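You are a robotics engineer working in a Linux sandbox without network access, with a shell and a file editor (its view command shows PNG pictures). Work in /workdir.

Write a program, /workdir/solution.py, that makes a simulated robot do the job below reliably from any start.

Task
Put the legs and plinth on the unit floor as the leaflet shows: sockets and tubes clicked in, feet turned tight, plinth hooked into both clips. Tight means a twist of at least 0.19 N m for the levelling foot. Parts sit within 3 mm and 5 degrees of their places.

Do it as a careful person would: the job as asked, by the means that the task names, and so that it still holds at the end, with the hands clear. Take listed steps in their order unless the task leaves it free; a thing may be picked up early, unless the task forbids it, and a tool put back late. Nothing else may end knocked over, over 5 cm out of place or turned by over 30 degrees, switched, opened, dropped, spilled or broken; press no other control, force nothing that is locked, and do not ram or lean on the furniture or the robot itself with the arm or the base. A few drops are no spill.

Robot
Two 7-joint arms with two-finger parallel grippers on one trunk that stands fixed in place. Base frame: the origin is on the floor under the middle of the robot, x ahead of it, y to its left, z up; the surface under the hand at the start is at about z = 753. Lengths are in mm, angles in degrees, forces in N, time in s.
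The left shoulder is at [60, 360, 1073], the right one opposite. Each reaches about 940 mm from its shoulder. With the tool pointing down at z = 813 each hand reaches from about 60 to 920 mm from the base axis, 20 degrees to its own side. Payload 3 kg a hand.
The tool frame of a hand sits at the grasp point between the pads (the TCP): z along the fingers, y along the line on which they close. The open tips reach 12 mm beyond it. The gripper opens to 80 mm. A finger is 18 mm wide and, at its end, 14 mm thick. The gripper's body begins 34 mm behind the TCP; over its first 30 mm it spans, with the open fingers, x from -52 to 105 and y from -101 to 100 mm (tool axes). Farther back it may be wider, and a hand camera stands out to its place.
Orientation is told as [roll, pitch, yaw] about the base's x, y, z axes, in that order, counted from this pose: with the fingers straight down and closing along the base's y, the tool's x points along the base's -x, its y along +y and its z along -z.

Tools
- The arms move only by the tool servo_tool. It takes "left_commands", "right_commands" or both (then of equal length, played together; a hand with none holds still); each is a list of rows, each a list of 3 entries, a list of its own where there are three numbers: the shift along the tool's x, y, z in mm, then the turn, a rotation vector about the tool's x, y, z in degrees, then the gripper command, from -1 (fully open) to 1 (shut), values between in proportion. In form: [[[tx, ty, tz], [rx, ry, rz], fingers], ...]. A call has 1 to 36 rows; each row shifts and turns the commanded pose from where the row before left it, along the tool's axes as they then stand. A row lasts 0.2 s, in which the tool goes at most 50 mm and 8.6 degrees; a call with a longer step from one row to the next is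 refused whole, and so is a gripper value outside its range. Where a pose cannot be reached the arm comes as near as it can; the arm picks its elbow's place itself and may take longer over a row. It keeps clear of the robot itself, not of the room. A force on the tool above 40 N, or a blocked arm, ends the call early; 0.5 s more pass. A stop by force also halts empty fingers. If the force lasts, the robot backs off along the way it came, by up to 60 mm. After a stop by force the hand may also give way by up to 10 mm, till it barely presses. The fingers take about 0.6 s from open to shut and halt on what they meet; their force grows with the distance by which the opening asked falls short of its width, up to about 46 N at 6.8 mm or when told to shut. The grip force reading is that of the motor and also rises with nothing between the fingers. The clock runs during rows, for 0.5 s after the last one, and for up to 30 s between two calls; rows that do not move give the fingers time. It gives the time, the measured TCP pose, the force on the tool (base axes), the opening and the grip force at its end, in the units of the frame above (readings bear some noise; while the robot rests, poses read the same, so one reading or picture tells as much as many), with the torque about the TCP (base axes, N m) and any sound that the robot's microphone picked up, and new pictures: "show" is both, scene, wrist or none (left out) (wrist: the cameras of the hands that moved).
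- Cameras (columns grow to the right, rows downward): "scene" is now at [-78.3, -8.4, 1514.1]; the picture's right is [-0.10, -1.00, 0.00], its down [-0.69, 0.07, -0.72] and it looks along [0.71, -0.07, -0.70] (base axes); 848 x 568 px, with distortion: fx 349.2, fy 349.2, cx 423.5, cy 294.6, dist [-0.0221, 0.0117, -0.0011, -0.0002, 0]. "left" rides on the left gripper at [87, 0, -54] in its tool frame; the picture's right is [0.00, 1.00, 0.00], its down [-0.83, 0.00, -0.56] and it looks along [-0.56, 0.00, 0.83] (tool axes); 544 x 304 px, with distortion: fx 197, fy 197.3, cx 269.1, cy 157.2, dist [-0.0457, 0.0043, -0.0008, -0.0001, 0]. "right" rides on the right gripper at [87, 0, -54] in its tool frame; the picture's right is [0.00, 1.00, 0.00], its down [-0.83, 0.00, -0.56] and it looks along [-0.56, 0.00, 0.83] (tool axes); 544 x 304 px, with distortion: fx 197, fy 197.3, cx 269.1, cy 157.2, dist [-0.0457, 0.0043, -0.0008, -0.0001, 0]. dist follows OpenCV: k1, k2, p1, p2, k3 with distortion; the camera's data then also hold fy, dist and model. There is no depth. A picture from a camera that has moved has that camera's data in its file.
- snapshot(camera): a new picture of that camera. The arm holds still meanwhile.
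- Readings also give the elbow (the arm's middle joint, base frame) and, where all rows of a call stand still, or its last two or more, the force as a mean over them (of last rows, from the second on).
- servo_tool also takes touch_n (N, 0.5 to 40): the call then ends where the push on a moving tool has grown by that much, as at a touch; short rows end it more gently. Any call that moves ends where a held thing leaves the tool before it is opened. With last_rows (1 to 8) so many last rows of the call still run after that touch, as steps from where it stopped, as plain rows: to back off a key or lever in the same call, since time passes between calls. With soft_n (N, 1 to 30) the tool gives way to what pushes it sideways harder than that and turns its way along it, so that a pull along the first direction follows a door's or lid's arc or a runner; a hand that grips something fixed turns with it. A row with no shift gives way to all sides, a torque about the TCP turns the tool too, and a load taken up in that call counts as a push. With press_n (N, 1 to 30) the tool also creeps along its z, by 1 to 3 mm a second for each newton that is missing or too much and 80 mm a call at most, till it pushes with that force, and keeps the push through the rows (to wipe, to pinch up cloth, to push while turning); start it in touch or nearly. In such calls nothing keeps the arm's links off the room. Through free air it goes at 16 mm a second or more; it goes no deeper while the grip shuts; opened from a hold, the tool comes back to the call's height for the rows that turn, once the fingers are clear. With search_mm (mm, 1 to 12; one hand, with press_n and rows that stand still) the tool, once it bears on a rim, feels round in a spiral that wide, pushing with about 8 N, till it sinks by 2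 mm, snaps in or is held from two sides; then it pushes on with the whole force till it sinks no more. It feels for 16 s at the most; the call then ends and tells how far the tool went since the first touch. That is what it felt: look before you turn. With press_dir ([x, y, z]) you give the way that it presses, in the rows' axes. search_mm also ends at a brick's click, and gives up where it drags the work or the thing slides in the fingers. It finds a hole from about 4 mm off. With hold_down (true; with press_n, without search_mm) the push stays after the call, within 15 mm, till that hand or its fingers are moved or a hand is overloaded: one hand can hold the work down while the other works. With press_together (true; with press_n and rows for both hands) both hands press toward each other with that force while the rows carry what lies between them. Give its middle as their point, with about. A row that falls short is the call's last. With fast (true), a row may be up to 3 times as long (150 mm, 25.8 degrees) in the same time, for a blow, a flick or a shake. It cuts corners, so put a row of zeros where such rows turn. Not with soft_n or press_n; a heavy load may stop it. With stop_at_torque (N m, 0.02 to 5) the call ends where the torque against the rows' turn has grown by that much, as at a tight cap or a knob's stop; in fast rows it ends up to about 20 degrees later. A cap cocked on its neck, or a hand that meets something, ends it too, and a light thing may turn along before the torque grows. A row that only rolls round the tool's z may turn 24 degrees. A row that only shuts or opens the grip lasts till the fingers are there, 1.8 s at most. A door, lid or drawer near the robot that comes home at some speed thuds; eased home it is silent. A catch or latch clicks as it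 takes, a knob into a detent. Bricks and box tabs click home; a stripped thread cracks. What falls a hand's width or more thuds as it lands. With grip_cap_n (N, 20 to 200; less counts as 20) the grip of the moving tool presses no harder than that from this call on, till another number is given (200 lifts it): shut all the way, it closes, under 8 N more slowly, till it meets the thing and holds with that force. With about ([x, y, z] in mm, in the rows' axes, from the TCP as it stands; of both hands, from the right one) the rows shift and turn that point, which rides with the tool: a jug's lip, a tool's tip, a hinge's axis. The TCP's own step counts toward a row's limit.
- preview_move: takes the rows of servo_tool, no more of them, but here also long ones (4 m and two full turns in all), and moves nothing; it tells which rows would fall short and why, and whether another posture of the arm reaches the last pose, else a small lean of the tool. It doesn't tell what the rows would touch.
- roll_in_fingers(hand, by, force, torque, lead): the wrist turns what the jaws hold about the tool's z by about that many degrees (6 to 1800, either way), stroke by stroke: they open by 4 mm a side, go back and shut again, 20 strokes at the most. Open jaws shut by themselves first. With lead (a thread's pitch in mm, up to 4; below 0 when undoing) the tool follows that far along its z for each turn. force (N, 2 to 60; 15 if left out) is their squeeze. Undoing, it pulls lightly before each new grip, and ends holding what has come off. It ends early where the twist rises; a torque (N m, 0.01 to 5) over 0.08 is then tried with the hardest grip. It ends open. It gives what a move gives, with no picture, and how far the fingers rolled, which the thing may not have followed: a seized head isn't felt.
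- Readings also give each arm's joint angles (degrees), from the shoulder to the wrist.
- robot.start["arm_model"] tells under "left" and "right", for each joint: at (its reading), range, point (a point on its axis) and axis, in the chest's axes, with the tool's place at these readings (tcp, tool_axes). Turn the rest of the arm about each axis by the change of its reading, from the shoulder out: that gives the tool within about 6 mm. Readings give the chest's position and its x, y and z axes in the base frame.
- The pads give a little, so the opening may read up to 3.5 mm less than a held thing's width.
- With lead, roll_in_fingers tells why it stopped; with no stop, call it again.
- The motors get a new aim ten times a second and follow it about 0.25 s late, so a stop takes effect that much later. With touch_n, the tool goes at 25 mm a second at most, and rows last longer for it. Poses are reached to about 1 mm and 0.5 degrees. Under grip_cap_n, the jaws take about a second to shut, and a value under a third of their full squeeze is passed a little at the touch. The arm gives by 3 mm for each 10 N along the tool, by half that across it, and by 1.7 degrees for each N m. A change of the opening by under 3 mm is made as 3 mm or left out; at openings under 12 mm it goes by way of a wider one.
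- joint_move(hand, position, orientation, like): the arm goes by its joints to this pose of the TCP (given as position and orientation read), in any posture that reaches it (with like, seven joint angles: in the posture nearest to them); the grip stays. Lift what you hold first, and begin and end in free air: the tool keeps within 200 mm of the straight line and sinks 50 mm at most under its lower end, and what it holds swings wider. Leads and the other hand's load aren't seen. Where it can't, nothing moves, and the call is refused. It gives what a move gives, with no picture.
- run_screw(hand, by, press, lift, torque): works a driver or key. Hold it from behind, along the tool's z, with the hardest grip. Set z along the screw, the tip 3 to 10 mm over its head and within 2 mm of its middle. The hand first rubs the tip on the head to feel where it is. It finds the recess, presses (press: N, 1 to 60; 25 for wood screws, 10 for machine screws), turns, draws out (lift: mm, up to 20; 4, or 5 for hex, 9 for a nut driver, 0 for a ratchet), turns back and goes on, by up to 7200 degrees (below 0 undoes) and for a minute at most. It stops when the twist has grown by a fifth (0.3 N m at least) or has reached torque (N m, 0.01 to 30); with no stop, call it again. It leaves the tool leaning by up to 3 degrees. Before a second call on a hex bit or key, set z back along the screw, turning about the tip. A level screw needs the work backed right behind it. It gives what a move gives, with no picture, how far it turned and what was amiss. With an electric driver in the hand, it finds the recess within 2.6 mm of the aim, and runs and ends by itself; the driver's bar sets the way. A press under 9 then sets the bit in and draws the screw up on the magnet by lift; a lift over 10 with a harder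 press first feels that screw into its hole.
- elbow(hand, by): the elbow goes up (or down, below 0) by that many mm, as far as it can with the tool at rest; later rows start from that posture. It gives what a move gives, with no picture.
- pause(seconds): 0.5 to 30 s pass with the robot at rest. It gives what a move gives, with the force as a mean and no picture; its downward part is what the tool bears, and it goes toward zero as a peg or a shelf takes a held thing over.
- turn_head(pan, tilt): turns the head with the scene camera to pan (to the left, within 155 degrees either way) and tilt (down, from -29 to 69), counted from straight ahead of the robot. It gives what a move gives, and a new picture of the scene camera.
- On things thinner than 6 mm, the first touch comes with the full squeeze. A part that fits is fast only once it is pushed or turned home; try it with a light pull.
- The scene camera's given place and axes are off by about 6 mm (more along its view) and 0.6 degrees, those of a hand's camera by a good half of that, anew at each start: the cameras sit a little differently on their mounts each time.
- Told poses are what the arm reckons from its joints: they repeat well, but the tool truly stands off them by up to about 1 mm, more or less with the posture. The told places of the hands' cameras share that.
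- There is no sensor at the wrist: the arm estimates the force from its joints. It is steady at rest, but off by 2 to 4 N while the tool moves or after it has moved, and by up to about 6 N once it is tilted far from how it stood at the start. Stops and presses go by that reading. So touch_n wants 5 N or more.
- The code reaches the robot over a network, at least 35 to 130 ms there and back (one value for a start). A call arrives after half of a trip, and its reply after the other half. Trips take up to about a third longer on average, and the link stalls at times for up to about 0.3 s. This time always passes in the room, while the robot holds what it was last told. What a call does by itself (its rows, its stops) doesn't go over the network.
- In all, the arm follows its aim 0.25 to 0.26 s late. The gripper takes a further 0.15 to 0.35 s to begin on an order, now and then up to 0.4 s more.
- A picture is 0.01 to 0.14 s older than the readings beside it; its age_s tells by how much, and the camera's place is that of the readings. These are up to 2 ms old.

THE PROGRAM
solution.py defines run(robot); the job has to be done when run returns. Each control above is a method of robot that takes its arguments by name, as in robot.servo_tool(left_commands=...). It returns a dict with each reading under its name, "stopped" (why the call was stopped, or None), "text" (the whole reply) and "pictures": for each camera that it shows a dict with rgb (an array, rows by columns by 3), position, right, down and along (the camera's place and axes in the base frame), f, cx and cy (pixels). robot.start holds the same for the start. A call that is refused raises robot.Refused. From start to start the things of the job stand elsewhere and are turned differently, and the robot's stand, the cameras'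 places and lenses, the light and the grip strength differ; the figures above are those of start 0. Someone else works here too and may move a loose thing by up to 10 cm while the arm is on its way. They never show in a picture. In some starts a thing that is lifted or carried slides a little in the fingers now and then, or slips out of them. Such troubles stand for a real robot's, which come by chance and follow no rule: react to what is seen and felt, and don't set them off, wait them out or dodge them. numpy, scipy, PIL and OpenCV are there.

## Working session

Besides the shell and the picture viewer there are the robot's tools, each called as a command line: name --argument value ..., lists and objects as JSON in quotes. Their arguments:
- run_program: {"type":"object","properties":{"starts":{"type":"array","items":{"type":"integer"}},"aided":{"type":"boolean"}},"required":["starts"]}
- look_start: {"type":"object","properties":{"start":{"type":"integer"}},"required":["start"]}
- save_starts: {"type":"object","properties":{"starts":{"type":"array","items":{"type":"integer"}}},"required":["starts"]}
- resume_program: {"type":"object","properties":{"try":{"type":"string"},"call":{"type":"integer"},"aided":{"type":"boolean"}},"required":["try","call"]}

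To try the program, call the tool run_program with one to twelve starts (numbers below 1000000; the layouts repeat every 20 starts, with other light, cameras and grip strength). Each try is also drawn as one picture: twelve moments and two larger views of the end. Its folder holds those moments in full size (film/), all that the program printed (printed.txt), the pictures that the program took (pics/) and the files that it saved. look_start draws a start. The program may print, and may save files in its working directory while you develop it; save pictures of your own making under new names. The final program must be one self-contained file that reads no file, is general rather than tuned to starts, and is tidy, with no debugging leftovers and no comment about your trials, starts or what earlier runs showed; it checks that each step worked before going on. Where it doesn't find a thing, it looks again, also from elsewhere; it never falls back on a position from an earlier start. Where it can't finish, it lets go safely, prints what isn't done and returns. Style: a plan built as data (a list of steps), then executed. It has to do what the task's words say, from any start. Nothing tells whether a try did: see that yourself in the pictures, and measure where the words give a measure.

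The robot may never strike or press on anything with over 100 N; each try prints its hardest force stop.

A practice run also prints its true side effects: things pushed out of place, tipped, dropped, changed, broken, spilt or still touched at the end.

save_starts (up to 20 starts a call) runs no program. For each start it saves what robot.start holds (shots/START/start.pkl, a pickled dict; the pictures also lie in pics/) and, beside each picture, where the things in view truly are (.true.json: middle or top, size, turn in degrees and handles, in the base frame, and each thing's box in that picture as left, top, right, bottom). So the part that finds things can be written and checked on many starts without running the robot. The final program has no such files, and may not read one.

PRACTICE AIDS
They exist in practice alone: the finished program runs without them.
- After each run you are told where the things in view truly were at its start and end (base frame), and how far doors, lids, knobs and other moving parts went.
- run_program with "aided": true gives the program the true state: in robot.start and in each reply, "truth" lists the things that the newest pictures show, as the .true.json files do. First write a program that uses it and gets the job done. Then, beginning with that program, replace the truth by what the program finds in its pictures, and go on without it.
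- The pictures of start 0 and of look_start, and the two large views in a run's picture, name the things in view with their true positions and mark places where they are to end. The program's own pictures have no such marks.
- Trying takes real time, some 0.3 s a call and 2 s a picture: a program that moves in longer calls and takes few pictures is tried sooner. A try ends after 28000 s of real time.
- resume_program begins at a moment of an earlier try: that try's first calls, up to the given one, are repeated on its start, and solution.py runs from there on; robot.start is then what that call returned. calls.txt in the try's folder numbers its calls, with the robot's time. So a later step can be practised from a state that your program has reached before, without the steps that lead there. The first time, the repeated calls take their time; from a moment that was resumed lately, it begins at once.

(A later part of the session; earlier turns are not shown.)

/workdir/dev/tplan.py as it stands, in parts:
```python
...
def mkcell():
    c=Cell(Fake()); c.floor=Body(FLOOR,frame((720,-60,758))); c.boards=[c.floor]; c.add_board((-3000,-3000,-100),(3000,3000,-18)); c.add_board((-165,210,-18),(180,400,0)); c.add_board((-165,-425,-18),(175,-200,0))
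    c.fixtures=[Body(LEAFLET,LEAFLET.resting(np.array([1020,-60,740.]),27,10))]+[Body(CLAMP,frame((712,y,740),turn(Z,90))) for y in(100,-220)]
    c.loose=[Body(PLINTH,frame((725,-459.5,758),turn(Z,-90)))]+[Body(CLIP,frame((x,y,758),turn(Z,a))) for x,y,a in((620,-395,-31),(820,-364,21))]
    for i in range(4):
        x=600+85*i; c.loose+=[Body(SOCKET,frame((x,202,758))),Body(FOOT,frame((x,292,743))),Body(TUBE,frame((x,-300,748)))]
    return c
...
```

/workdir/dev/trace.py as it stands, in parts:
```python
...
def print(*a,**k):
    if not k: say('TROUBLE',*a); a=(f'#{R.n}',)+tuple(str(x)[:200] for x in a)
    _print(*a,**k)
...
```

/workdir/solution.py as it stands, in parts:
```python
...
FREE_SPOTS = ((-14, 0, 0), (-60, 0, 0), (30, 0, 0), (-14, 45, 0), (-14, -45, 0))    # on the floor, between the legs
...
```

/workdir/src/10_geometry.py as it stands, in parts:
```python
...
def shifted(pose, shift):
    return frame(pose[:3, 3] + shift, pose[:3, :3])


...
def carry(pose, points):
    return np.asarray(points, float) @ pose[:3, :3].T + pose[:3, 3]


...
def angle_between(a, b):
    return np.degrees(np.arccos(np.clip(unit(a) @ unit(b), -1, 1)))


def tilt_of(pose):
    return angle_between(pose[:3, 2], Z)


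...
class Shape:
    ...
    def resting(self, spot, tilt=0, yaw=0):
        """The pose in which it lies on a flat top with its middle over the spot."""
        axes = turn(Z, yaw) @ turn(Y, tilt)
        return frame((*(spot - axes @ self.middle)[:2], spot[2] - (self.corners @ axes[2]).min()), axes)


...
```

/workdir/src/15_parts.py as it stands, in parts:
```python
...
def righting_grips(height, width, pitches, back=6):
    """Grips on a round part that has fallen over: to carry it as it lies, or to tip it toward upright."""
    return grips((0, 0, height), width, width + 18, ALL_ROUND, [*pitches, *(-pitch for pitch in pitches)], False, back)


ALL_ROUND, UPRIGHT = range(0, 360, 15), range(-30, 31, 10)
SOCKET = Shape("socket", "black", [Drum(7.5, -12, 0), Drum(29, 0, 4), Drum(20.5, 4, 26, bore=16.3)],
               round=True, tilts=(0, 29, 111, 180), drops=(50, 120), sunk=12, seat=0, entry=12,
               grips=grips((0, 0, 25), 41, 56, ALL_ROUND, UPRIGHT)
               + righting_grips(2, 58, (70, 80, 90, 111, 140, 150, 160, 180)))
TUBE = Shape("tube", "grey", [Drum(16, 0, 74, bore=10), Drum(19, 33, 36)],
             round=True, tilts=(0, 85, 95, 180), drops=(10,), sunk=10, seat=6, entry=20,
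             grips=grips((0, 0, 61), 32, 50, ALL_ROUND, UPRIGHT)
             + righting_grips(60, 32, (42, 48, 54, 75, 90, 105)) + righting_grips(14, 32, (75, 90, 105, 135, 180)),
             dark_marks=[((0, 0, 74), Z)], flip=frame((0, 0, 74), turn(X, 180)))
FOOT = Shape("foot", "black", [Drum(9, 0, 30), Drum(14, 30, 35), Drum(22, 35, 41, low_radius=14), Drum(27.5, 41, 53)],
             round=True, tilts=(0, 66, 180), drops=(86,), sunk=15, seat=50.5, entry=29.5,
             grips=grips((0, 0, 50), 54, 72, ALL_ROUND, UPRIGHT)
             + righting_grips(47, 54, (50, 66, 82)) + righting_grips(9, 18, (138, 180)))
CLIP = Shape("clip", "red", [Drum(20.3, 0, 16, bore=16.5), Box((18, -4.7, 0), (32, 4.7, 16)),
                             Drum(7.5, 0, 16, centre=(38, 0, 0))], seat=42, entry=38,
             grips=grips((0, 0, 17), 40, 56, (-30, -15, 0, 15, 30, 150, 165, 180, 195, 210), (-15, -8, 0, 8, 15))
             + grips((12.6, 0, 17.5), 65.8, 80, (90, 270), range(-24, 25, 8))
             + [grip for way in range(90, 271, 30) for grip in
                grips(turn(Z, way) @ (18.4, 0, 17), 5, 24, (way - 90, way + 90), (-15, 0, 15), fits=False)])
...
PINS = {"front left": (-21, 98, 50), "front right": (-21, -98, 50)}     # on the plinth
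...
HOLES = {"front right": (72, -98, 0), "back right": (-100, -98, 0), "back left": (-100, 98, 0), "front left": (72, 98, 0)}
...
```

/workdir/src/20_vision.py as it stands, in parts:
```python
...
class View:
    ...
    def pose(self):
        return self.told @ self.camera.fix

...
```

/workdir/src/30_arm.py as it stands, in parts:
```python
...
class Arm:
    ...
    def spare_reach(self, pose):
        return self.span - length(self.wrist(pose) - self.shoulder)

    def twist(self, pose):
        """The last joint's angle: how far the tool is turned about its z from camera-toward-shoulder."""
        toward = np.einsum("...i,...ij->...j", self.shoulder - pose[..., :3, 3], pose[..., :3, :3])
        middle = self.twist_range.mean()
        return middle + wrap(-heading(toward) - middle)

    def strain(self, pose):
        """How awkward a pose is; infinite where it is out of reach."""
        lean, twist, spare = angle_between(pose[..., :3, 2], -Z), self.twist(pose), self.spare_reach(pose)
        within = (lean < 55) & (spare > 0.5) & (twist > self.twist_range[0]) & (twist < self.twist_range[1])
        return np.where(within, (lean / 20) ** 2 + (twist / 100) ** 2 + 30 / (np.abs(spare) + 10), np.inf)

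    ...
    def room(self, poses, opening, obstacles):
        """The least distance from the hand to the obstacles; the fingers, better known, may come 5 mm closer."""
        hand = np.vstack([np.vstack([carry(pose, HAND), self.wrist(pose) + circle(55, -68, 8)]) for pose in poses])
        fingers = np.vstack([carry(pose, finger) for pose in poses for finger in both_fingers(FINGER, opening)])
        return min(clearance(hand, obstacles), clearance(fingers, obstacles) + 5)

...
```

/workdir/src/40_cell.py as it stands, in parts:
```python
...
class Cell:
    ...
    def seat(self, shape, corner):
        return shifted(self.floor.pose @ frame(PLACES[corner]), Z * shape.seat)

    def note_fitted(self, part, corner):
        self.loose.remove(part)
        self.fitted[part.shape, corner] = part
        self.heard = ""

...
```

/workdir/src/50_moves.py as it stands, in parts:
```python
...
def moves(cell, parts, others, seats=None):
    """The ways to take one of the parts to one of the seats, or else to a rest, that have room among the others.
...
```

```bash
cd /workdir && sed -n 278,300p src/20_vision.py; cat src/40_cell.py src/50_moves.py
```

```text
            body.pose, body.ground = way.pose, way.ground


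def ways_to_lie(shape, spot, levels, yaws=None):
    """The poses that a loose thing may have at a spot: in its tray, or at rest on a top of one of the levels."""
    ways = [Body(shape, shape.resting((*spot, levels[0] - shape.sunk)), levels[0])] if shape.sunk else []
    for level, tilt in itertools.product(levels, shape.tilts):
        turns = [0] if shape.round and tilt % 180 == 0 else yaws or shape.yaws
        ways += [Body(shape, shape.resting((*spot, level), tilt, yaw), level) for yaw in turns]
    return ways


def find(shapes, views, known, area, levels, guesses=()):
    """What the views show of these shapes, all of one colour, in an area or at the guesses; as (quality, body)."""
    sights = [Sight(view, shapes[0].colour, known) for view in views]
    size = shapes[0].size
    heights = np.add(levels, 0.45 * np.ptp(shapes[0].corners[:, 2]))
    found = [best_match(list(guesses), sights, 6, FREE)] if guesses else []
    for spot in likely_spots(sights, area, heights, size)[:14]:
        if all(quality < FOUND or body.distance(np.array([*spot, body.middle[2]])) > 5 for body, quality in found):
            ways = [way for shape in shapes for way in ways_to_lie(shape, spot, levels)]
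            found += [best_match(list(alike), sights, 0.55 * size, FREE)
                      for _, alike in itertools.groupby(sorted(ways, key=Body.is_toppled), Body.is_toppled)]

# ---------------------------------------------------------------------------- what is known of the bench

ROUGH_LEVEL = 753                                   # of the work's top, till a hand has felt it
WORK_AREA = ((350, -600), (1000, 600))
OVER_FLOOR = ((270, 0, -105), (270, 30, -60), (330, 0, 0), (225, 0, 20), (270, 30, 60), (270, 0, 105))
SURVEY = ((300, 10, 70), (300, 10, 0), (300, 10, -70))
SECOND_SURVEY = ((240, 25, -100), (240, 0, 30), (240, 25, 100))
CLOSE_BY = ((190, 10, -60), (190, 10, 60))


def around(spot, reach):
    return spot[:2] - reach, spot[:2] + reach


class Cell:
    def __init__(self, robot):
        self.robot, self.reading = robot, robot.start
        self.arms = [Arm(self, "left"), Arm(self, "right")]
        self.floor = None
        self.boards, self.fixtures = [], []         # bench, floor and trays; clamps and leaflet
        self.loose, self.lost, self.fitted = [], [], {}
        self.in_work, self.taken_from = None, None  # the part taken last, and where it lay
        self.missed = []                            # tool poses at which a grasp failed
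        self.heard = ""                             # the sounds since that part was offered to its place
        self.turned = dict.fromkeys(HOLES, 0.0)     # how far each foot has been screwed in
        self.aimed = set()                          # the corners whose clips are known to point to the plinth's side

    @property
    def levels(self):
        return [self.floor.pose[2, 3], self.floor.pose[2, 3] - BOARD]

    @property
    def things(self):
        return self.fixtures + self.loose + list(self.fitted.values())

    def other(self, arm):
        return self.arms[1 - self.arms.index(arm)]

    def obstacles(self, arm):
        return [body for body in self.boards + self.things if body is not arm.held] + [Body(HAND_ROOM, self.other(arm).pose)]

    def use(self, arm):
        self.other(arm).park()
        return arm

    def nearest_arm(self, spot):
        return self.use(min(self.arms, key=lambda arm: length(spot - arm.shoulder)))

    def seat(self, shape, corner):
        return shifted(self.floor.pose @ frame(PLACES[corner]), Z * shape.seat)

    def note_fitted(self, part, corner):
        self.loose.remove(part)
        self.fitted[part.shape, corner] = part
        self.heard = ""

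    def lose(self, part, how):
        self.loose.remove(part)
        self.lost.append(part)
        raise Trouble(how)

    def add_board(self, low, high):
        self.boards.append(Body(Shape("board", "wood", [Box(tuple(low), tuple(high))]), self.floor.pose))

    # -- looking

    def sights(self, body, views):
        if not views:
            raise Trouble(f"no camera gets near enough to the {body.shape.name}")
        others = [thing for thing in self.things if thing is not body]
        return [Sight(view, body.shape.colour, others) for view in views]

    def measure(self, body, views, spread=6, freedom=SLIDING):
        """The pose in which the views show a body close to where it is thought to be, or None."""
        seen, quality = match_expected([body.at(body.pose)], self.sights(body, views), spread, freedom,
                                       share=0.15 if body.shape is PLINTH else 0.3)
        return seen.pose if quality > CONFIRMED else None

    def missing(self, shape):
        return NEEDED[shape] - sum(thing.shape is shape for thing in self.things)

    def take_stock(self, looks):
        """Adds the missing parts that show best in these looks, each of (views, area)."""
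        for shapes in ([PLINTH], [SOCKET, FOOT], [TUBE], [CLIP]):
            shapes = [shape for shape in shapes if self.missing(shape)]
            found = [entry for views, area in looks if shapes and views
                     for entry in find(shapes, views, self.things, area, self.levels, self.half_fitted(shapes))]
            for _, part in sorted(found, key=lambda entry: -entry[0]):
                if self.missing(part.shape) and all(length(part.middle - twin.middle) > 15 for twin in self.loose):
                    self.loose.append(part)

    def half_fitted(self, shapes):
        """Where a lost part would be if it had dropped into the place that it was meant for."""
        return [Body(part.shape, spun(shifted(self.seat(part.shape, corner), Z * rise), yaw), self.levels[0])
                for part in self.lost for corner in (["front"] if part.shape is PLINTH else HOLES) for rise in (2, 7, 12)
                for yaw in ([0] if part.shape.round else part.shape.yaws)
                if part.shape in shapes and (part.shape, corner) not in self.fitted]

    def search(self, spots):
        """Looks for missing parts round each spot in turn, then once more from elsewhere."""
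        spots = [*spots, *carry(self.floor.pose, [(x, y, 0) for x in (-70, 90) for y in (0, 280, -280)])]
        for stations, spot in itertools.product((SURVEY, SECOND_SURVEY), spots):
            if not any(map(self.missing, NEEDED)):
                break
            arm, before = self.nearest_arm(spot), list(self.loose)
            self.take_stock([(arm.look_round(spot, stations), around(spot, 220))])
            for part in [part for part in self.loose if part not in before]:
                self.inspect(part)
        if any(map(self.missing, NEEDED)):
            raise Trouble("cannot find " + " and ".join(f"a {shape.name}" for shape in NEEDED if self.missing(shape)))
        self.lost.clear()

    def search_for_lost(self):
        self.search([np.r_[part.middle[:2], self.levels[0]] for part in self.lost])

    def inspect(self, part):
        """Takes a close look at a part seen from afar, and strikes it off if it is not there."""
        views = self.nearest_arm(part.middle).look_round(part.middle, CLOSE_BY)
        self.loose.remove(part)
        found = find([part.shape], views, self.things, around(part.middle, 30), self.levels, [part]) if views else [(1, part)]
        for _, seen in found[:1]:
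            self.loose.append(seen)
            self.in_work = seen


def feel_level(arm, spot):
    """The height of the top at a spot, felt with the fingertips."""
    start = arm.posed(spot + Z * (FINGERTIP + 30))
    arm.travel(start)
    if not arm.feel(55):
        raise Trouble("the fingers do not feel the unit floor")
    level = arm.pose[2, 3] - FINGERTIP
    arm.glide(start)
    return level


def find_floor(cell):
    """Finds the floor roughly from the head, then exactly by touch and hand cameras; notes what stands round it."""
    for arm in cell.arms:
        arm.park()
    for pan in (0, 30, -30):
        scene = View(cell.robot.turn_head(pan=pan, tilt=45)["pictures"]["scene"], Camera())
        lightness = scene.rgb.min(axis=2)
        scene.camera.white = np.median(scene.rgb[lightness >= np.percentile(lightness, 95)], axis=0)
        found = find([FLOOR], [scene], [], WORK_AREA, [ROUGH_LEVEL - BOARD])
        if found:
            break
    else:
        raise Trouble("cannot find the unit floor")
    floor, views = found[0][1], {}
    scene.camera.white, from_head = white_of([scene], floor), floor.middle
    level = feel_level(cell.nearest_arm(from_head), np.r_[from_head[:2], ROUGH_LEVEL])
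    floor.pose = frame((*from_head[:2], level), turn(Z, heading(floor.pose[:3, 0])))
    for arm in cell.arms:
        views[arm] = cell.use(arm).look_round(floor.pose[:3, 3], OVER_FLOOR)
        arm.camera.white = white_of(views[arm], floor)
    calibrate(sum(views.values(), []), floor)
    cell.floor, cell.boards, floor.ground = floor, [floor], floor.pose[2, 3] - BOARD
    cell.add_board((-3000, -3000, -100), (3000, 3000, -BOARD))
    scene.camera.fix = frame(axes=turn(np.cross(*unit(carry(inverse(scene.told), [from_head, floor.middle]))), np.degrees(1)))
    leaflets = find([LEAFLET], [scene], [floor], around(floor.middle + 300 * X, 350), [floor.ground])[:1]
    clamps = find([CLAMP], sum(views.values(), [])[2::3], [], around(floor.middle, 200), [floor.ground])[:2]
    cell.fixtures = [body for _, body in leaflets + clamps]


def find_parts(cell):
    """Each hand looks over its side of the bench; the parts on each side mark out a tray."""
    spots = {arm: cell.floor.pose[:3, 3] + Y * arm.side * 320 for arm in reversed(cell.arms)}
    cell.take_stock([(cell.use(arm).look_round(spot, SURVEY), around(spot, 220)) for arm, spot in spots.items()])
    cell.search([])
    for side in (1, -1):
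        corners = [carry(inverse(cell.floor.pose) @ part.pose, part.shape.corners) for part in cell.loose]
        corners = [points for points in corners if side * points[:, 1].mean() > 0]
        if corners:
            cell.add_board((*np.vstack(corners).min(axis=0)[:2] - 20, -BOARD), (*np.vstack(corners).max(axis=0)[:2] + 20, 0))


# ---------------------------------------------------------------------------- taking and putting

HOVER = 36.0                                        # how high over a part or a place the hand stops to look
FREE_SPOTS = ((-14, 0, 0), (-45, 0, 0), (30, 0, 0), (-14, 45, 0), (-14, -45, 0))    # on the floor, between the legs


@dataclass
class Move:
    arm: Arm
    part: Body
    grip: Grip
    goal: np.ndarray                                # the pose that the part is taken to
    fits: bool                                      # that pose is its place, not a rest on the floor

    def is_possible(self):
        pick = [] if self.arm.held else [self.part.pose @ self.grip.pose]
        return self.arm.cell.use(self.arm).can_reach(*pick, self.goal @ self.grip.pose)


def rests(cell, shape):
    """Poses on the floor in which a part can be left for a new grip, with their costs: the more upright the better."""
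    return [(tilt / 3 + index / 2 + (0 if shape.round else abs(wrap(yaw)) / 15),
             shape.resting(spot, tilt, yaw + heading(cell.floor.pose[:3, 0])))
            for index, spot in enumerate(carry(cell.floor.pose, FREE_SPOTS))
            for tilt in shape.tilts + shape.drops for yaw in ALL_ROUND]


def moves(cell, parts, others, seats=None):
    """The ways to take one of the parts to one of the seats, or else to a rest, that have room among the others.

    The least awkward ones come first."""
    goals = [(0, seat) for seat in seats] if seats else rests(cell, parts[0].shape)
    options, roomy = [], {}
    for arm, part in itertools.product(cell.arms, parts):
        usable = [arm.grip] if arm.held is part else [] if cell.other(arm).held is part else part.shape.grips
        usable = [grip for grip in usable if grip.fits or not seats]
        holds = np.array([grip.pose for grip in usable]).reshape(-1, 4, 4)
        picks, puts = part.pose @ holds, np.array([pose for _, pose in goals]) @ holds[:, None]
        level = np.abs(picks[:, 2, 1]) < 0.1        # the fingers close level
        taking = np.where(arm.held is part, 0, np.where(level, arm.strain(picks), np.inf))
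        putting = np.where(np.abs(puts[..., 2, 1]) < 0.2, arm.strain(puts), np.inf)
        costs = taking[:, None] + putting + [cost if tilt_of(pose) < part.tilt + 5 else np.inf for cost, pose in goals]
        options += [(costs[i, j], Move(arm, part, usable[i], goals[j][1], bool(seats)))
                    for i, j in np.argwhere(np.isfinite(costs))]

    def has_room(move, pose, bodies):
        key = (move.arm, move.grip.opening, pose.round(1).tobytes(), len(bodies))
        if key not in roomy:
            poses = [shifted(pose, Z * rise) for rise in (0, 18, 36, 60)]
            roomy[key] = move.arm.room(poses, move.grip.opening, bodies) > 6.5
        return roomy[key]

    for _, move in sorted(options, key=lambda option: option[0]):
        part, pick = move.part, move.part.pose @ move.grip.pose
        bodies = [body for body in others if body is not part]
        can_take = move.arm.held is part or (has_room(move, pick, bodies + [part]) and
                                             all(max(map(length, difference(pick, tried))) > 20 for tried in cell.missed))
        if can_take and has_room(move, move.goal @ move.grip.pose, bodies):
            in_the_way = [body for body in bodies if body in (cell.loose if seats else cell.things)]
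            if clearance(carry(move.goal, part.shape.surface), in_the_way) > (2 if seats else 8):
                yield move


def choose_move(cell, parts, seats):
    """Straight to a seat if a grip suits both ends of the way. Else to a rest that brings the part nearer to that."""
    others = cell.boards + cell.things

    def onward(move, seats):
        return moves(cell, [move.part.at(move.goal)], [body for body in others if body is not move.part], seats)

    def rights(move):
        return tilt_of(move.goal) < move.part.tilt - 20

    to_rests = {}
    for move in moves(cell, parts, others) if not any(moves(cell, parts, others, seats)) else ():
        to_rests.setdefault(move.goal.tobytes(), move)
        if len(to_rests) == 40:
            break
    for candidates in (moves(cell, parts, others, seats),
                       (move for move in to_rests.values() if any(onward(move, seats))),
                       filter(rights, to_rests.values()),
                       (move for move in to_rests.values() if any(map(rights, itertools.islice(onward(move, None), 1)))),
                       to_rests.values()):
        move = next(filter(Move.is_possible, itertools.islice(candidates, 40)), None)
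        if move:
            return move


def take(cell, move, lift=HOVER):
    """Looks whether the part is still there, grips it and lifts it."""
    arm, part, grip = cell.use(move.arm), move.part, move.grip
    cell.in_work = part
    arm.set_opening(grip.opening)
    arm.travel(shifted(part.pose @ grip.pose, Z * HOVER))
    seen = cell.measure(part, [arm.look()])
    if seen is None or length(part.at(seen).middle - part.middle) > 8:
        cell.lose(part, f"the {part.shape.name} is no longer where it was")
    part.pose = cell.taken_from = seen
    pick = seen @ grip.pose
    cell.missed.append(pick)
    arm.glide(shifted(pick, Z * (HOVER - 8)), pick, row_mm=12)
    arm.set_opening(0)
    if abs(arm.read("opening") - grip.width) > 3.5:
        arm.set_opening(grip.opening)
        cell.lose(part, f"the fingers did not get hold of the {part.shape.name}")
    cell.missed.clear()
    slid = difference(pick, arm.pose)[0] * (1, 0, 1)            # closing fingers leave no error along their own line
    arm.held, arm.grip, part.ground = part, replace(grip, pose=grip.pose @ frame(slid)), -np.inf
    arm.glide(shifted(arm.aim, Z * lift))


def measure_grip(cell, arm, views):
    """Sees how the held part lies in the fingers: it may have slid along them or tipped between them."""
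    part, tool = arm.held, arm.pose
    axes = axes_along(tool[:3, 1], np.cross(part.pose[:3, 2], tool[:3, 1]))
    guesses = [part.at(tool @ frame(axes=turn(Y, tip)) @ inverse(arm.grip.pose)) for tip in (0, -12, 12, -24, 24)]
    if part.shape is PLINTH:
        guesses += [part.at(part.pose @ frame(Y * slide)) for slide in range(-80, 81, 16)]
    matcher = best_match if part.shape is PLINTH else match_expected
    seen, quality = matcher(guesses, cell.sights(part, views), 10, (4, 4, 1.5, 0, 5, 5), axes)
    if quality < CONFIRMED:
        raise Trouble(f"cannot see how the {part.shape.name} lies in the hand")
    part.pose, arm.grip = seen.pose, replace(arm.grip, pose=inverse(seen.pose) @ tool)


def release(arm):
    arm.ease()
    arm.held = None
    arm.set_opening(arm.grip.opening)
    arm.glide(shifted(arm.aim, Z * HOVER))


def lay_down(cell, move):
    arm = move.arm
    arm.travel(shifted(move.goal @ arm.grip.pose, Z * HOVER))
    arm.glide(shifted(move.goal @ arm.grip.pose, Z * 10))
    arm.feel(14)
    move.part.ground = cell.levels[0]
    move.part.pose[2, 3] = move.goal[2, 3]
    release(arm)


def let_go(cell):
    """Lays down what is held, on the floor or else where it came from."""
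    for arm in cell.arms:
        if arm.held:
            back = Move(arm, arm.held, arm.grip, cell.taken_from, fits=False)
            lay_down(cell, next(moves(cell, [arm.held], cell.boards + cell.things), back))


def fetch(cell, shape, seats):
    """Takes a part for one of these poses, if need be by way of rests on the floor, and returns its last move."""
    for _ in range(8):
        cell.search_for_lost()
        parts = [part for part in cell.loose if part.shape is shape]
        move = choose_move(cell, [cell.in_work], seats) if cell.in_work in parts else None
        if not move and not any(arm.held for arm in cell.arms):
            move = choose_move(cell, parts, seats)
        if not move:
            raise Trouble(f"there is no way to take a {shape.name} to its place")
        if not move.arm.held:
            take(cell, move)
        if move.fits:
            return move
        lay_down(cell, move)
        cell.inspect(move.part)
    raise Trouble(f"no grip on the {shape.name} suits its place")
```

```bash
cd /workdir && cat src/60_steps.py; cat dev/trace.py dev/trec.py
```

```text
# ---------------------------------------------------------------------------- the steps

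TAKES = {TUBE: SOCKET, CLIP: TUBE, FOOT: TUBE}      # what each part goes into or onto
EYE_LEAD = 20                   # a clip starts turned back by this much, since its leg turns once the foot is tight
THREAD, THREAD_MM = 1440, 12    # the foot's thread from first bite to its end, in degrees and in mm
TIGHT = 0.19                    # N m
FIRM_PUSH, LONG_STROKE = 30, 285
PLAY = 9                        # how far a part may seem off its place when its leg leans
FOOT_GRIP = FOOT.grips[0]


def offer(cell, shape, corner, yaw=0):
    """Brings a part to just above its place, lined up by one picture of both. Returns the arm."""
    seat = spun(cell.seat(shape, corner), yaw)
    move = fetch(cell, shape, [spun(seat, spin) for spin in ALL_ROUND] if shape.round else [seat])
    arm = move.arm
    taker = cell.fitted[TAKES[shape], corner] if shape in TAKES else Body(HOLE, seat)
    arm.travel(shifted(move.goal @ arm.grip.pose, Z * (shape.entry + (16 if shape in TAKES else 44))))
    views = [arm.look()]
    measure_grip(cell, arm, views)
    seen = cell.measure(taker, views, 4, (3, 3, 0, 0, 0, 0))
    goal = shifted(move.goal, 0 if seen is None else (seen - taker.pose)[:3, 3]) @ arm.grip.pose
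    arm.glide(shifted(goal, Z * (shape.entry + 12)), shifted(goal, Z * (shape.entry + 4)))
    cell.heard = ""
    return arm


def above_seat(cell, part, corner):
    return part.pose[2, 3] - cell.seat(part.shape, corner)[2, 3]


def lower(cell, arm, corner, rise=0.0):
    """Lets the held part sink in, to that rise over its seat, under a light push. On a rim, it feels for the way."""
    arm.sink(8)
    if above_seat(cell, arm.held, corner) > (arm.held.shape.entry + rise) / 2:
        arm.press(8, search_mm=7)


def leave(cell, arm, corner, rise=0.0):
    """Lets go of a part and looks whether it stays in its place, or by that rise above it."""
    part = arm.held
    release(arm)
    seat = shifted(cell.seat(part.shape, corner), Z * rise)
    part.pose = frame(seat[:3, 3], turn(Z, heading(part.pose[:3, 0])))
    for stations in ((), CLOSE_BY):
        views = arm.look_round(part.middle, stations) or [arm.look()]
        seen = cell.measure(part, views, 6, (3, 3, 3, 0, 0, 5))
        if seen is not None and length((seen - seat)[:3, 3]) < PLAY:
            part.pose = frame(seat[:3, 3], seen[:3, :3])
            return cell.note_fitted(part, corner)
    cell.lose(part, f"the {part.shape.name} is not in its place")


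def is_there(cell, shape, corner, rise=0.0):
    """Tells whether a part that was lost lies in this place, or by that rise above it, and if so leaves it there."""
    cell.search_for_lost()
    place = shifted(cell.seat(shape, corner), Z * rise)
    for part in cell.loose:
        if part.shape is shape and all(arm.held is not part for arm in cell.arms):
            if length((part.pose - place)[:3, 3]) < PLAY and part.tilt < 10:
                part.pose = frame(place[:3, 3], turn(Z, heading(part.pose[:3, 0])))
                cell.note_fitted(part, corner)
                return True
    return False


def click_in(cell, shape, corner):
    if "snap" in cell.heard and is_there(cell, shape, corner):
        return
    arm = offer(cell, shape, corner)
    lower(cell, arm, corner)
    for push in (lambda: arm.push(30), lambda: arm.press(30, search_mm=3), lambda: arm.push(30), lambda: arm.feel(15, 40)):
        if "snap" not in cell.heard:
            push()
    if "snap" not in cell.heard:
        raise Trouble(f"the {shape.name} did not click in")
    leave(cell, arm, corner)


def slip_on_clip(cell, corner):
    if is_there(cell, CLIP, corner):
        return
    arm = offer(cell, CLIP, corner, EYE_LEAD)
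    lower(cell, arm, corner)
    for force in (8, 20):
        if above_seat(cell, arm.held, corner) > 3:
            arm.sink(force)
    if above_seat(cell, arm.held, corner) > 5:
        raise Trouble("the clip did not slide down to the collar")
    leave(cell, arm, corner)


def start_foot(cell, corner):
    """Sets a foot on its thread. One that has got there already stays: a pull on it would take the tube along."""
    if is_there(cell, FOOT, corner, THREAD_MM):
        return
    arm = offer(cell, FOOT, corner)
    lower(cell, arm, corner, THREAD_MM)
    if above_seat(cell, arm.held, corner) > THREAD_MM + 3:
        arm.push(15)
    if above_seat(cell, arm.held, corner) > THREAD_MM + 8:
        raise Trouble("the foot does not go into the tube")
    leave(cell, arm, corner, THREAD_MM)


def reach_for_foot(cell, corner):
    """Brings the open fingers of the nearer hand round a foot. Returns the arm."""
    foot = cell.fitted[FOOT, corner]
    arm = cell.nearest_arm(foot.middle)
    arm.set_opening(FOOT_GRIP.opening)
    arm.travel(arm.posed(carry(foot.pose, FOOT_GRIP.pose[:3, 3] + Z * HOVER)))
    arm.glide(shifted(arm.aim, -Z * HOVER), row_mm=12)
    return arm


def grip_foot(cell, arm, corner, twist):
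    """With the open fingers round a foot: turns the hand to that twist, and grips the foot right over its hole."""
    arm.roll(twist - arm.twist(arm.aim))
    arm.glide(arm.posed(carry(cell.fitted[FOOT, corner].pose, FOOT_GRIP.pose[:3, 3]), twist=twist))
    arm.set_opening(0)
    if abs(arm.read("opening") - FOOT_GRIP.width) > 3.5:
        arm.set_opening(FOOT_GRIP.opening)
        raise Trouble("the fingers did not get hold of the foot")


def leave_plumb(cell, arm, corner):
    """A leg has play in its socket. Two grips across each other set it plumb; then the hand rises and looks."""
    first = np.clip(arm.twist(arm.aim), arm.twist_range[0] + 90, arm.twist_range[1])
    for twist in (first, first - 90):
        grip_foot(cell, arm, corner, twist)
        arm.set_opening(FOOT_GRIP.opening)
    arm.glide(shifted(arm.aim, Z * HOVER))
    foot = cell.fitted[FOOT, corner]
    seen = cell.measure(foot, [arm.look()], 6, (3, 3, 6, 0, 0, 0))
    if seen is None or above_seat(cell, foot.at(seen), corner) > 4:
        raise Trouble("the foot has not gone down")


def stroke(cell, arm, corner, degrees, force, **options):
    """Grips a foot and turns it clockwise under a push. Tells whether the twist stopped it."""
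    foot, (low, high) = cell.fitted[FOOT, corner], arm.twist_range
    twist = np.clip(arm.twist(arm.aim), low, high - degrees)
    grip_foot(cell, arm, corner, twist)
    arm.press(force)
    stopped = arm.roll(degrees, press_n=force, **options)
    cell.turned[corner] += arm.twist(arm.pose) - twist
    foot.pose[2, 3] = cell.seat(FOOT, corner)[2, 3] + THREAD_MM * max(0, 1 - cell.turned[corner] / THREAD)
    arm.ease()
    arm.set_opening(FOOT_GRIP.opening)
    if stopped and "torque" not in stopped:
        raise Trouble(f"the turn of the foot was stopped ({stopped})")
    return bool(stopped)


def tighten(cell, corner):
    """Screws a foot down till the twist stops it. A firm push keeps the leg from turning along before that."""
    arm = reach_for_foot(cell, corner)
    while cell.turned[corner] < THREAD - 50:
        stroke(cell, arm, corner, min(LONG_STROKE, THREAD - 30 - cell.turned[corner]), 12)
    stops = (stroke(cell, arm, corner, degrees, FIRM_PUSH, row_degrees=6, stop_at_torque=TIGHT + margin)
             for degrees, margin in ((60, 0.12), (200, 0.12), (200, 0.1), (200, 0.08), (200, 0.05)))
    if not any(stops):
        raise Trouble("the foot does not get tight")
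    cell.turned[corner] = max(cell.turned[corner], THREAD)
    if corner not in PINS:                      # the legs with clips get this last turn when their clips are aimed
        stroke(cell, arm, corner, EYE_LEAD, FIRM_PUSH)
    leave_plumb(cell, arm, corner)


def see_eye(cell, corner, views):
    """How far the views show a clip's eye turned back from the plinth's side, or None where it does not show."""
    clip, forward = cell.fitted[CLIP, corner], cell.seat(CLIP, corner)
    sights = cell.sights(clip, views)
    poses = np.array([spun(forward, yaw) for yaw in range(0, 360, 6)])
    shares = coloured_share(sights, np.array([carry(pose, EYE_STALK) for pose in poses]))
    guesses = [clip.at(pose) for pose in poses[shares > max(0.6, shares.max() - 0.2)]]
    seen, quality = best_match(guesses, sights, 3, (3, 3, 0, 0, 0, 10)) if guesses else (None, 0)
    if quality > CONFIRMED:
        clip.pose = frame(forward[:3, 3], seen.pose[:3, :3])
        return wrap(heading(clip.pose[:3, 0]) - heading(forward[:3, 0]))


def look_for_eye(cell, arm, corner):
    """Turns the hand over a foot till its camera sees the clip's eye from the side that it is on; as see_eye."""
    clip = cell.fitted[CLIP, corner]
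    facing = np.clip(arm.twist(frame(arm.aim[:3, 3], axes_along(-Z, clip.pose[:3, 0]))), *arm.twist_range)
    for twist in (facing, *np.linspace(*arm.twist_range, 5)):
        arm.roll(twist - arm.twist(arm.aim))
        turned = see_eye(cell, corner, [arm.look()])
        if turned is not None and angle_between(clip.pose[:3, 0], arm.pose[:3, 0]) < 70:
            return turned
    raise Trouble("cannot see the clip's eye")


def aim_eye(cell, corner):
    """Turns the tight foot on, so that the leg and its clip follow, till the eye points to the plinth's side."""
    arm = reach_for_foot(cell, corner)
    for _ in range(12):
        lacking = (look_for_eye(cell, arm, corner) + 2) % 360 - 2
        if lacking < 1.5:
            leave_plumb(cell, arm, corner)
            return cell.aimed.add(corner)
        stroke(cell, arm, corner, min(LONG_STROKE, lacking), FIRM_PUSH)
    raise Trouble("the clip's eye does not come round to the plinth's side")


def look_at_end(cell, arm):
    """Views of the plinth's place at the end that is on this arm's side."""
    target = carry(cell.seat(PLINTH, "front"), (-20, arm.side * 80, 60))
    return arm.look_round(target, [(210, 10, arm.side * twist) for twist in (-60, 45, 85, 120)])


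def see_plinth(cell, plinth):
    """Looks at the hooked plinth from both ends, and tells how far its pins are off their places."""
    seat = plinth.pose = cell.seat(PLINTH, "front")
    views = [view for arm in cell.arms for view in look_at_end(cell, cell.use(arm))]
    guesses = [plinth.at(seat @ frame(Z * rise, turn(X, tip))) for rise in (0, 6, 12) for tip in (0, -3, 3)]
    seen, quality = best_match(guesses, cell.sights(plinth, views), 10, FREE)
    if quality < CONFIRMED:
        cell.lose(plinth, "the plinth is not in its place")
    plinth.pose, offs = seen.pose, []
    for corner, pin in PINS.items():
        turned = see_eye(cell, corner, views)
        if turned is None or length(carry(cell.fitted[CLIP, corner].pose, EYE) - carry(seen.pose, pin)) > 7:
            raise Trouble(f"the plinth is not hooked into the {corner} clip")
        offs.append(length((carry(seen.pose, pin) - carry(seat, pin))[:2]))
    return max(offs)


def hook_plinth(cell):
    """One hand carries the plinth; the other one's camera tells how it hangs in the fingers."""
    seat = cell.seat(PLINTH, "front")
    if cell.aimed != set(PINS):                 # an earlier go at it may have turned the clips
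        fetch(cell, PLINTH, [seat])
        let_go(cell)
        for corner in PINS:
            aim_eye(cell, corner)
    move = fetch(cell, PLINTH, [seat])
    arm, plinth, watcher = move.arm, move.part, cell.other(move.arm)
    arm.travel(shifted(seat @ arm.grip.pose, Z * (PLINTH.entry + 12)))
    measure_grip(cell, arm, look_at_end(cell, watcher))
    arm.glide(shifted(seat @ arm.grip.pose, Z * (PLINTH.entry + 4)))
    watcher.park()
    cell.aimed.clear()
    lower(cell, arm, "front")
    if above_seat(cell, plinth, "front") > 5:
        raise Trouble("the plinth's pins did not go into the eyes")
    for allowed in (2.0, 2.4, 2.8):
        release(arm)
        if see_plinth(cell, plinth) < allowed:
            return cell.note_fitted(plinth, "front")
        take(cell, move, lift=2)
        arm.glide(shifted(seat @ arm.grip.pose, 2 * Z))
        arm.sink(8)
    raise Trouble("the plinth does not stay in its place")


def clear_hands(cell):
    for arm in cell.arms:
        arm.park()


# ---------------------------------------------------------------------------- the plan

TRIES = 6


@dataclass
class Step:
    text: str
    action: callable
    arguments: tuple = ()


PLAN = [Step("find the unit floor", find_floor),
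        Step("find the parts", find_parts),
        *(Step(f"click in the {corner} socket", click_in, (SOCKET, corner)) for corner in HOLES),
        *(Step(f"click in the {corner} tube", click_in, (TUBE, corner)) for corner in HOLES),
        *(Step(f"slip a clip onto the {corner} tube", slip_on_clip, (corner,)) for corner in PINS),
        *(step for corner in HOLES for step in (Step(f"set the {corner} foot into its tube", start_foot, (corner,)),
                                                Step(f"turn the {corner} foot tight", tighten, (corner,)))),
        *(Step(f"aim the {corner} clip at the plinth's side", aim_eye, (corner,)) for corner in PINS),
        Step("hook the plinth into both clips", hook_plinth),
        Step("take the hands clear", clear_hands)]


def back_off(cell):
    """After a trouble: no push stays on, empty fingers open, and both hands rise out of the work."""
    for arm in cell.arms:
        arm.ease()
        if not arm.held:
            arm.set_opening(max(arm.asked_opening, arm.read("opening") + 16))
        arm.aim = arm.pose
        if arm.aim[2, 3] < ROUGH_LEVEL + 180:
            arm.glide(shifted(arm.aim, Z * 45), row_mm=12)


def attempt(cell, step):
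    for count in range(TRIES):
        try:
            if count:
                back_off(cell)
            step.action(cell, *step.arguments)
            return True
        except (Trouble, cell.robot.Refused) as trouble:
            print(f"Trying to {step.text}: {trouble}.")
    return False


def run(robot):
    cell = Cell(robot)
    for index, step in enumerate(PLAN):
        if not attempt(cell, step):
            attempt(cell, Step("let go", let_go))
            attempt(cell, PLAN[-1])
            print("Not done: " + "; ".join(step.text for step in PLAN[index:-1]) + ".")
            return
    print("Done: sockets and tubes clicked in, feet tight, plinth hooked into both clips.")


# ---- dev only
import pickle, time, traceback
def say(*a):
    with open('log.txt','a') as f: print(*[np.round(x,2).tolist() if isinstance(x,(np.ndarray,float,np.floating)) else x for x in a],file=f)
class Traced:
    """dev proxy: logs every call and keeps every picture"""
    def __init__(s,robot):
        s.r=robot; s.start=robot.start; s.Refused=robot.Refused; s.n=0; s.last=robot.start; s.truth=None
        pickle.dump(robot.start,open('start.pkl','wb'))
    def __getattr__(s,name):
        def call(**k):
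            l=getattr(s.r,name)(**k); s.n+=1
            if name=='servo_tool':
                h='left' if 'left_commands' in k else 'right'; s.last=l
                extra=[x[:110] for x in l["text"].split('\n') if not x.startswith(('left_','right_','chest','head','time','pictures','stops so')) and 'joints allow' not in x]
                o={a:b for a,b in k.items() if a!='press_dir' and 'commands' not in a}
                say(f"  #{s.n} {l['time']} {h[0]}{len(k[h+'_commands'])} {o or ''} p={l[h+'_position']} o={l[h+'_orientation']} F={l[h+'_contact_force']} Mz={l[h+'_moment'][2]} op={l[h+'_opening']} q467={[l[h+'_joint angles'][i] for i in (3,5,6)]} {extra or ''}".replace(', ',','))
            if name=='preview_move' and 'short' in l['text']: say(f'  #{s.n} preview',l['text'][:150])
            for cam,p in (l.get('pictures') or {}).items():
                pickle.dump(dict(pic=p,cam=cam,reading={a:b for a,b in s.last.items() if a not in('pictures','arm_model')},truth=l.get('truth')),open(f'v{s.n:04d}_{cam}.pkl','wb')); say(f'  #{s.n} picture {cam}')
                s.truth=l.get('truth')
            return l
        return call
NAME={'socket':'leg socket','tube':'leg tube','foot':'levelling foot','clip':'plinth clip','plinth':'plinth board'}
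def describe(b):
    out=f"{b.shape.name} {b.middle.round(1).tolist()} tilt {b.tilt:.0f} yaw {heading(b.pose[:3,0]):.1f}"
    T=[t for t in (R.truth or []) if t['name']==NAME.get(b.shape.name)]
    if T:
        t=min(T,key=lambda t:length(t['centre']-b.middle)); out+=f" ERR {(b.middle-t['centre']).round(1).tolist()} ttilt {t['tilt']}"+('' if b.shape.round else f" tyaw {wrap(t['yaw']+90)}")
    return out
def traced(name,show):
    f=globals()[name]
    def g(*a,**k):
        t=time.process_time(); r=f(*a,**k); show(r,a,time.process_time()-t); return r
    globals()[name]=g
import sys as _sys
def _bm(r,a,t):
    who=_sys._getframe(2).f_code.co_name
    if who not in('calibrate','find','settle','<listcomp>','match_expected','g'): say('    MATCH',who,describe(r[0]),f'q {r[1]:.2f}')
traced('best_match',_bm); traced('match_expected',_bm)
traced('find',lambda r,a,t:[say('    FIND',[s.name for s in a[0]],len(r),f'{t:.1f}s')]+[say('       ',describe(b),f'q {q:.2f} g {b.ground:.0f}') for q,b in r])
traced('choose_move',lambda r,a,t:say('    MOVE',r and ('fit' if r.fits else f'rest {r.goal[:3,3].round()} {angle_between(r.goal[:3,2],Z):.0f}'),f'{t:.1f}s',r and (r.arm.name,describe(r.part),r.grip.pose[:3,3].round().tolist(),'pitch',round(angle_between(r.grip.pose[:3,2],-Z)),'twists',[round(float(r.arm.twist(p@r.grip.pose))) for p in(r.part.pose,r.goal)],'spare',[round(float(r.arm.spare_reach(p@r.grip.pose))) for p in(r.part.pose,r.goal)])))
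traced('stroke',lambda r,a,t:say('    STROKE',a[2],a[3],a[4],'stop',r,'turned',a[0].turned[a[2]]))
_look=Arm.look
def look(self):
    v=_look(self); v.n=R.n; return v
Arm.look=look
FITS=[]
def keep(who,cell,body,views,**k):
    FITS.append(dict(who=who,shape=body.shape.name,pose=body.pose.copy(),ground=body.ground,ns=[v.n for v in views],things=[(t.shape.name,t.pose.copy(),t.ground) for t in cell.things if t is not body],**k))
    pickle.dump(FITS,open('fits.pkl','wb'))
_measure=Cell.measure
def measure(self,body,views,*a,**k):
    keep(_sys._getframe(1).f_code.co_name,self,body,views); say('    PRIOR',_sys._getframe(1).f_code.co_name,describe(body)); return _measure(self,body,views,*a,**k)
Cell.measure=measure
_mg=measure_grip
def measure_grip(cell,arm,views):
    keep('grip',cell,arm.held,views,tool=arm.pose); say('    PRIOR grip',describe(arm.held)); return _mg(cell,arm,views)
traced('see_plinth',lambda r,a,t:say('    PINS OFF',r))
traced('feel_level',lambda r,a,t:say('    LEVEL',r))
traced('calibrate',lambda r,a,t:say('    CAL',a[1].pose[:3,3],heading(a[1].pose[:3,0])))
_attempt=attempt
def attempt(cell,step):
    say('STEP',step.text,'#',R.n); ok=_attempt(cell,step)
    try: pickle.dump({'cams':{a.name:(a.camera.white,a.camera.fix) for a in cell.arms},'floor':cell.floor.pose},open('cams.pkl','wb'))
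    except Exception: pass
    return ok
_print=print
def print(*a,**k):
    if not k: say('TROUBLE',*a); a=(f'#{R.n}',)+tuple(str(x)[:200] for x in a)
    _print(*a,**k)
_run=run
def run(robot):
    global R
    R=Traced(robot)
    try: _run(R)
    except Exception: say(traceback.format_exc()); raise
from tplan import *
import sys
rng=np.random.default_rng(int(sys.argv[1])); V=len(sys.argv)>3
FALL={('socket',50):29,('socket',120):111,('tube',10):0,('foot',86):66}
def do2(c,shape,corner,part):
    seat=c.seat(shape,corner); out=''
    for k in range(8):
        t=time.time(); r=choose_move(c,[part],[spun(seat,a) for a in ALL_ROUND])
        if V: print('   ',show(r,time.time()-t))
        if not r: return out+' X'
        if r.fits: return out+' fit'
        tl=round(angle_between(r.goal[:3,2],Z)); out+=f' {tl}'
        part.pose=shape.resting(np.r_[part.at(r.goal).middle[:2],758],FALL.get((shape.name,tl),tl),heading(r.goal[:3,2])+rng.normal()*8)
    return out+' L'
for i in range(int(sys.argv[2])):
    shape=[SOCKET,TUBE,FOOT][i%3]; c=mkcell(); k=rng.integers(4); H=list(HOLES)
    for s in [SOCKET,TUBE,CLIP,FOOT]:
        for corner in (PINS if s is CLIP else H[:k] if s is shape else H):
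            p=[p for p in c.loose if p.shape is s][-1]; p.pose=c.seat(s,corner); c.note_fitted(p,corner)
        if s is shape: break
    part=[p for p in c.loose if p.shape is shape][-1]; a=part.middle.copy(); b=c.seat(shape,H[k])[:3,3]
    tilt=rng.choice([t for t in shape.tilts if t])
    while True:
        spot=a+(b-a)*rng.random()+rng.normal(size=3)*30; spot[2]=758; part.pose=shape.resting(spot,tilt,rng.random()*360)
        if clearance(carry(part.pose,shape.surface),[t for t in c.things if t is not part])>2: break
    t=time.time(); print(shape.name,k,spot[:2].round(),tilt,round(heading(part.pose[:3,2])),'->',do2(c,shape,H[k],part),f'{time.time()-t:.0f}s',flush=True)
```

```bash
cd /workdir && cat dev/ed.py dev/tplan.py | head -80; cat > dev/tfoot.py <<'EOF'
from tplan import *
import sys
c=mkcell(); H=list(HOLES)
for s in [SOCKET,TUBE,CLIP]:
    for corner in (PINS if s is CLIP else H):
        p=[p for p in c.loose if p.shape is s][-1]; p.pose=c.seat(s,corner); c.note_fitted(p,corner)
part=[p for p in c.loose if p.shape is FOOT][-1]
part.pose=FOOT.resting(np.array([690,-60,758.]),180,0)
for m in itertools.islice(moves(c,[part],c.boards+c.things),12):
    print(m.arm.name,round(tilt_of(m.goal)),m.goal[:3,3].round(),round(angle_between(m.grip.pose[:3,2],-Z)))
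EOF
cd dev && OMP_NUM_THREADS=1 python3 tfoot.py
```

```text
def sub(p,*pairs):
    p='/workdir/'+p; s=open(p).read()
    for a,b in pairs:
        assert s.count(a)==1,(p,a,s.count(a)); s=s.replace(a,b)
    open(p,'w').write(s)
def between(p,a,b,new):
    p='/workdir/'+p; s=open(p).read(); i=s.index(a); j=s.index(b,i) if b else len(s)
    open(p,'w').write(s[:i]+new+s[j:])
from data import *
import time
m=build(*sorted(f[9:] for f in glob.glob('/workdir/src/*.py'))); globals().update({k:v for k,v in m.__dict__.items() if k[0]!='_'})
class Fake:
    start=pickle.load(open('/workdir/shots/0/start.pkl','rb'))
    def preview_move(s,**k): assert len(list(k.values())[0])<=36; return {'text':'ok'}
m.Arm.park=lambda s:None
def mkcell():
    c=Cell(Fake()); c.floor=Body(FLOOR,frame((720,-60,758))); c.boards=[c.floor]; c.add_board((-3000,-3000,-100),(3000,3000,-18)); c.add_board((-165,210,-18),(180,400,0)); c.add_board((-165,-425,-18),(175,-200,0))
    c.fixtures=[Body(LEAFLET,LEAFLET.resting(np.array([1020,-60,740.]),27,10))]+[Body(CLAMP,frame((712,y,740),turn(Z,90))) for y in(100,-220)]
    c.loose=[Body(PLINTH,frame((725,-459.5,758),turn(Z,-90)))]+[Body(CLIP,frame((x,y,758),turn(Z,a))) for x,y,a in((620,-395,-31),(820,-364,21))]
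    for i in range(4):
        x=600+85*i; c.loose+=[Body(SOCKET,frame((x,202,758))),Body(FOOT,frame((x,292,743))),Body(TUBE,frame((x,-300,748)))]
    return c
def show(r,t): return r and f"{r.arm.name} {r.part.middle.round()} tilt {r.part.tilt:.0f}->{angle_between(r.goal[:3,2],Z):.0f} at {r.goal[:3,3].round()} grip {r.grip.pose[:3,3].round()} pitch {angle_between(r.grip.pose[:3,2],-Z):.0f} twist {[round(float(r.arm.twist(p@r.grip.pose))) for p in(r.part.pose,r.goal)]} spare {[round(float(r.arm.spare_reach(p@r.grip.pose))) for p in(r.part.pose,r.goal)]} {t:.1f}s"
def do(c,shape,corner,parts=None,v=True):
    seat=spun(c.seat(shape,corner),20 if shape is CLIP else 0); parts=parts or [p for p in c.loose if p.shape is shape]
    for k in range(5):
        t=time.time(); r=choose_move(c,parts,[spun(seat,a) for a in(ALL_ROUND if shape.round else[0])])
        if v: print(shape.name,corner,r and r.fits,show(r,time.time()-t))
        if not r: return 'X'
        r.part.pose=r.goal; parts=[r.part]
        if r.fits: c.loose.remove(r.part); c.fitted[shape,corner]=r.part; return k
    return 'L'
if __name__=='__main__':
    c=mkcell()
    for shape,cs in((SOCKET,HOLES),(TUBE,HOLES),(CLIP,PINS),(FOOT,HOLES),(PLINTH,['front'])):
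        for k in cs: do(c,shape,k)
right 180 [706. -60. 811.] 180
right 180 [706. -60. 811.] 180
right 180 [706. -60. 811.] 180
right 180 [706. -60. 811.] 180
right 180 [706. -60. 811.] 180
right 180 [706. -60. 811.] 180
right 180 [706. -60. 811.] 180
right 180 [706. -60. 811.] 180
right 180 [706. -60. 811.] 180
right 180 [706. -60. 811.] 180
right 180 [706. -60. 811.] 180
right 180 [706. -60. 811.] 180
```

```bash
cd /workdir/dev && cat >> tfoot.py <<'EOF'
others=[b for b in c.boards+c.things if b is not part]
for arm in c.arms:
  for pitch in (132,135,138,140):
    for drop in (86,89):
        best=(-99,)
        for g in righting_grips(9,18,(pitch,)):
            pick=part.pose@g.pose
            if not np.isfinite(arm.strain(pick)) or abs(pick[2,1])>.1: continue
            r1=arm.room([shifted(pick,Z*r) for r in (0,18,36,60)],g.opening,others+[part])
            for spot in carry(c.floor.pose,FREE_SPOTS):
              for yaw in ALL_ROUND:
                put=FOOT.resting(spot,drop,yaw)@g.pose
                if not np.isfinite(arm.strain(put)) or abs(put[2,1])>.2: continue
                r2=arm.room([shifted(put,Z*r) for r in (0,18,36,60)],g.opening,others)
                best=max(best,(min(r1,r2),r1,r2,yaw,*spot[:2]))
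        print(arm.name,pitch,drop,np.round(best,1))
EOF
OMP_NUM_THREADS=1 python3 tfoot.py | tail -16
```

```text
left 132 86 [-99]
left 132 89 [-99]
left 135 86 [-99]
left 135 89 [-99]
left 138 86 [-99]
left 138 89 [-99]
left 140 86 [-99]
left 140 89 [-99]
right 132 86 [-99]
right 132 89 [-99]
right 135 86 [-99]
right 135 89 [-99]
right 138 86 [-99]
right 138 89 [-99]
right 140 86 [-99]
right 140 89 [-99]
```

```bash
cd /workdir/dev && cat > tfoot2.py <<'EOF'
from tplan import *
c=mkcell()
part=[p for p in c.loose if p.shape is FOOT][-1]
part.pose=FOOT.resting(np.array([690,-60,758.]),180,0)
arm=c.arms[1]; print(arm.twist_range)
for g in righting_grips(9,18,(140,)):
    pick=part.pose@g.pose
    if abs(g.pose[1,2])<.01:
        print(g.pose[:3,2].round(2),'pick',pick[:3,2].round(2),round(float(arm.twist(pick))),round(float(arm.spare_reach(pick))),arm.strain(pick))
        for yaw in range(0,360,45):
            put=FOOT.resting(np.array([690,-60,758.]),86,yaw)@g.pose
            print('    ',yaw,put[:3,2].round(2),round(float(arm.twist(put))),round(float(arm.spare_reach(put))),arm.strain(put))
EOF
OMP_NUM_THREADS=1 python3 tfoot2.py
```

```text
[-195.  105.]
[-0.64  0.    0.77] pick [ 0.64  0.   -0.77] 44 194 4.342821519324025
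     0 [0.72 0.   0.69] -205 106 inf
     45 [0.51 0.51 0.69] -160 112 inf
     90 [0.   0.72 0.69] -123 26 inf
     135 [-0.51  0.51  0.69] -93 -104 inf
     180 [-0.72  0.    0.69] -51 -209 inf
     225 [-0.51 -0.51  0.69] 42 -218 inf
     270 [-0.   -0.72  0.69] 89 -121 inf
     315 [ 0.51 -0.51  0.69] 119 10 inf
[0.64 0.   0.77] pick [-0.64  0.   -0.77] 25 -36 inf
     0 [ 0.81  0.   -0.59] 67 208 7.879966242909994
     45 [ 0.57  0.57 -0.59] -59 210 7.7708924195054125
     90 [ 0.    0.81 -0.59] -96 143 8.410942740592812
     135 [-0.57  0.57 -0.59] -120 4 10.910365522162419
     180 [-0.81  0.   -0.59] -154 -103 inf
     225 [-0.57 -0.57 -0.59] -200 -110 inf
     270 [-0.   -0.81 -0.59] 124 -14 inf
     315 [ 0.57 -0.57 -0.59] 99 126 8.495644506900863
[ 0.64 -0.    0.77] pick [-0.64 -0.   -0.77] -155 -36 inf
     0 [ 0.81 -0.   -0.59] -113 208 8.69800040340927
     45 [ 0.57  0.57 -0.59] 121 210 inf
     90 [ 0.    0.81 -0.59] 84 143 8.188396271167514
     135 [-0.57  0.57 -0.59] 60 4 9.825580505022979
     180 [-0.81  0.   -0.59] 26 -103 inf
     225 [-0.57 -0.57 -0.59] -20 -110 inf
     270 [-0.   -0.81 -0.59] -56 -14 inf
     315 [ 0.57 -0.57 -0.59] -81 126 8.161414055466503
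[-0.64  0.    0.77] pick [ 0.64  0.   -0.77] -136 194 5.99125765507089
     0 [0.72 0.   0.69] -25 106 inf
     45 [0.51 0.51 0.69] 20 112 inf
     90 [0.   0.72 0.69] 57 26 inf
     135 [-0.51  0.51  0.69] 87 -104 inf
     180 [-0.72  0.    0.69] 129 -209 inf
     225 [-0.51 -0.51  0.69] -138 -218 inf
     270 [-0.   -0.72  0.69] -91 -121 inf
     315 [ 0.51 -0.51  0.69] -61 10 inf
```

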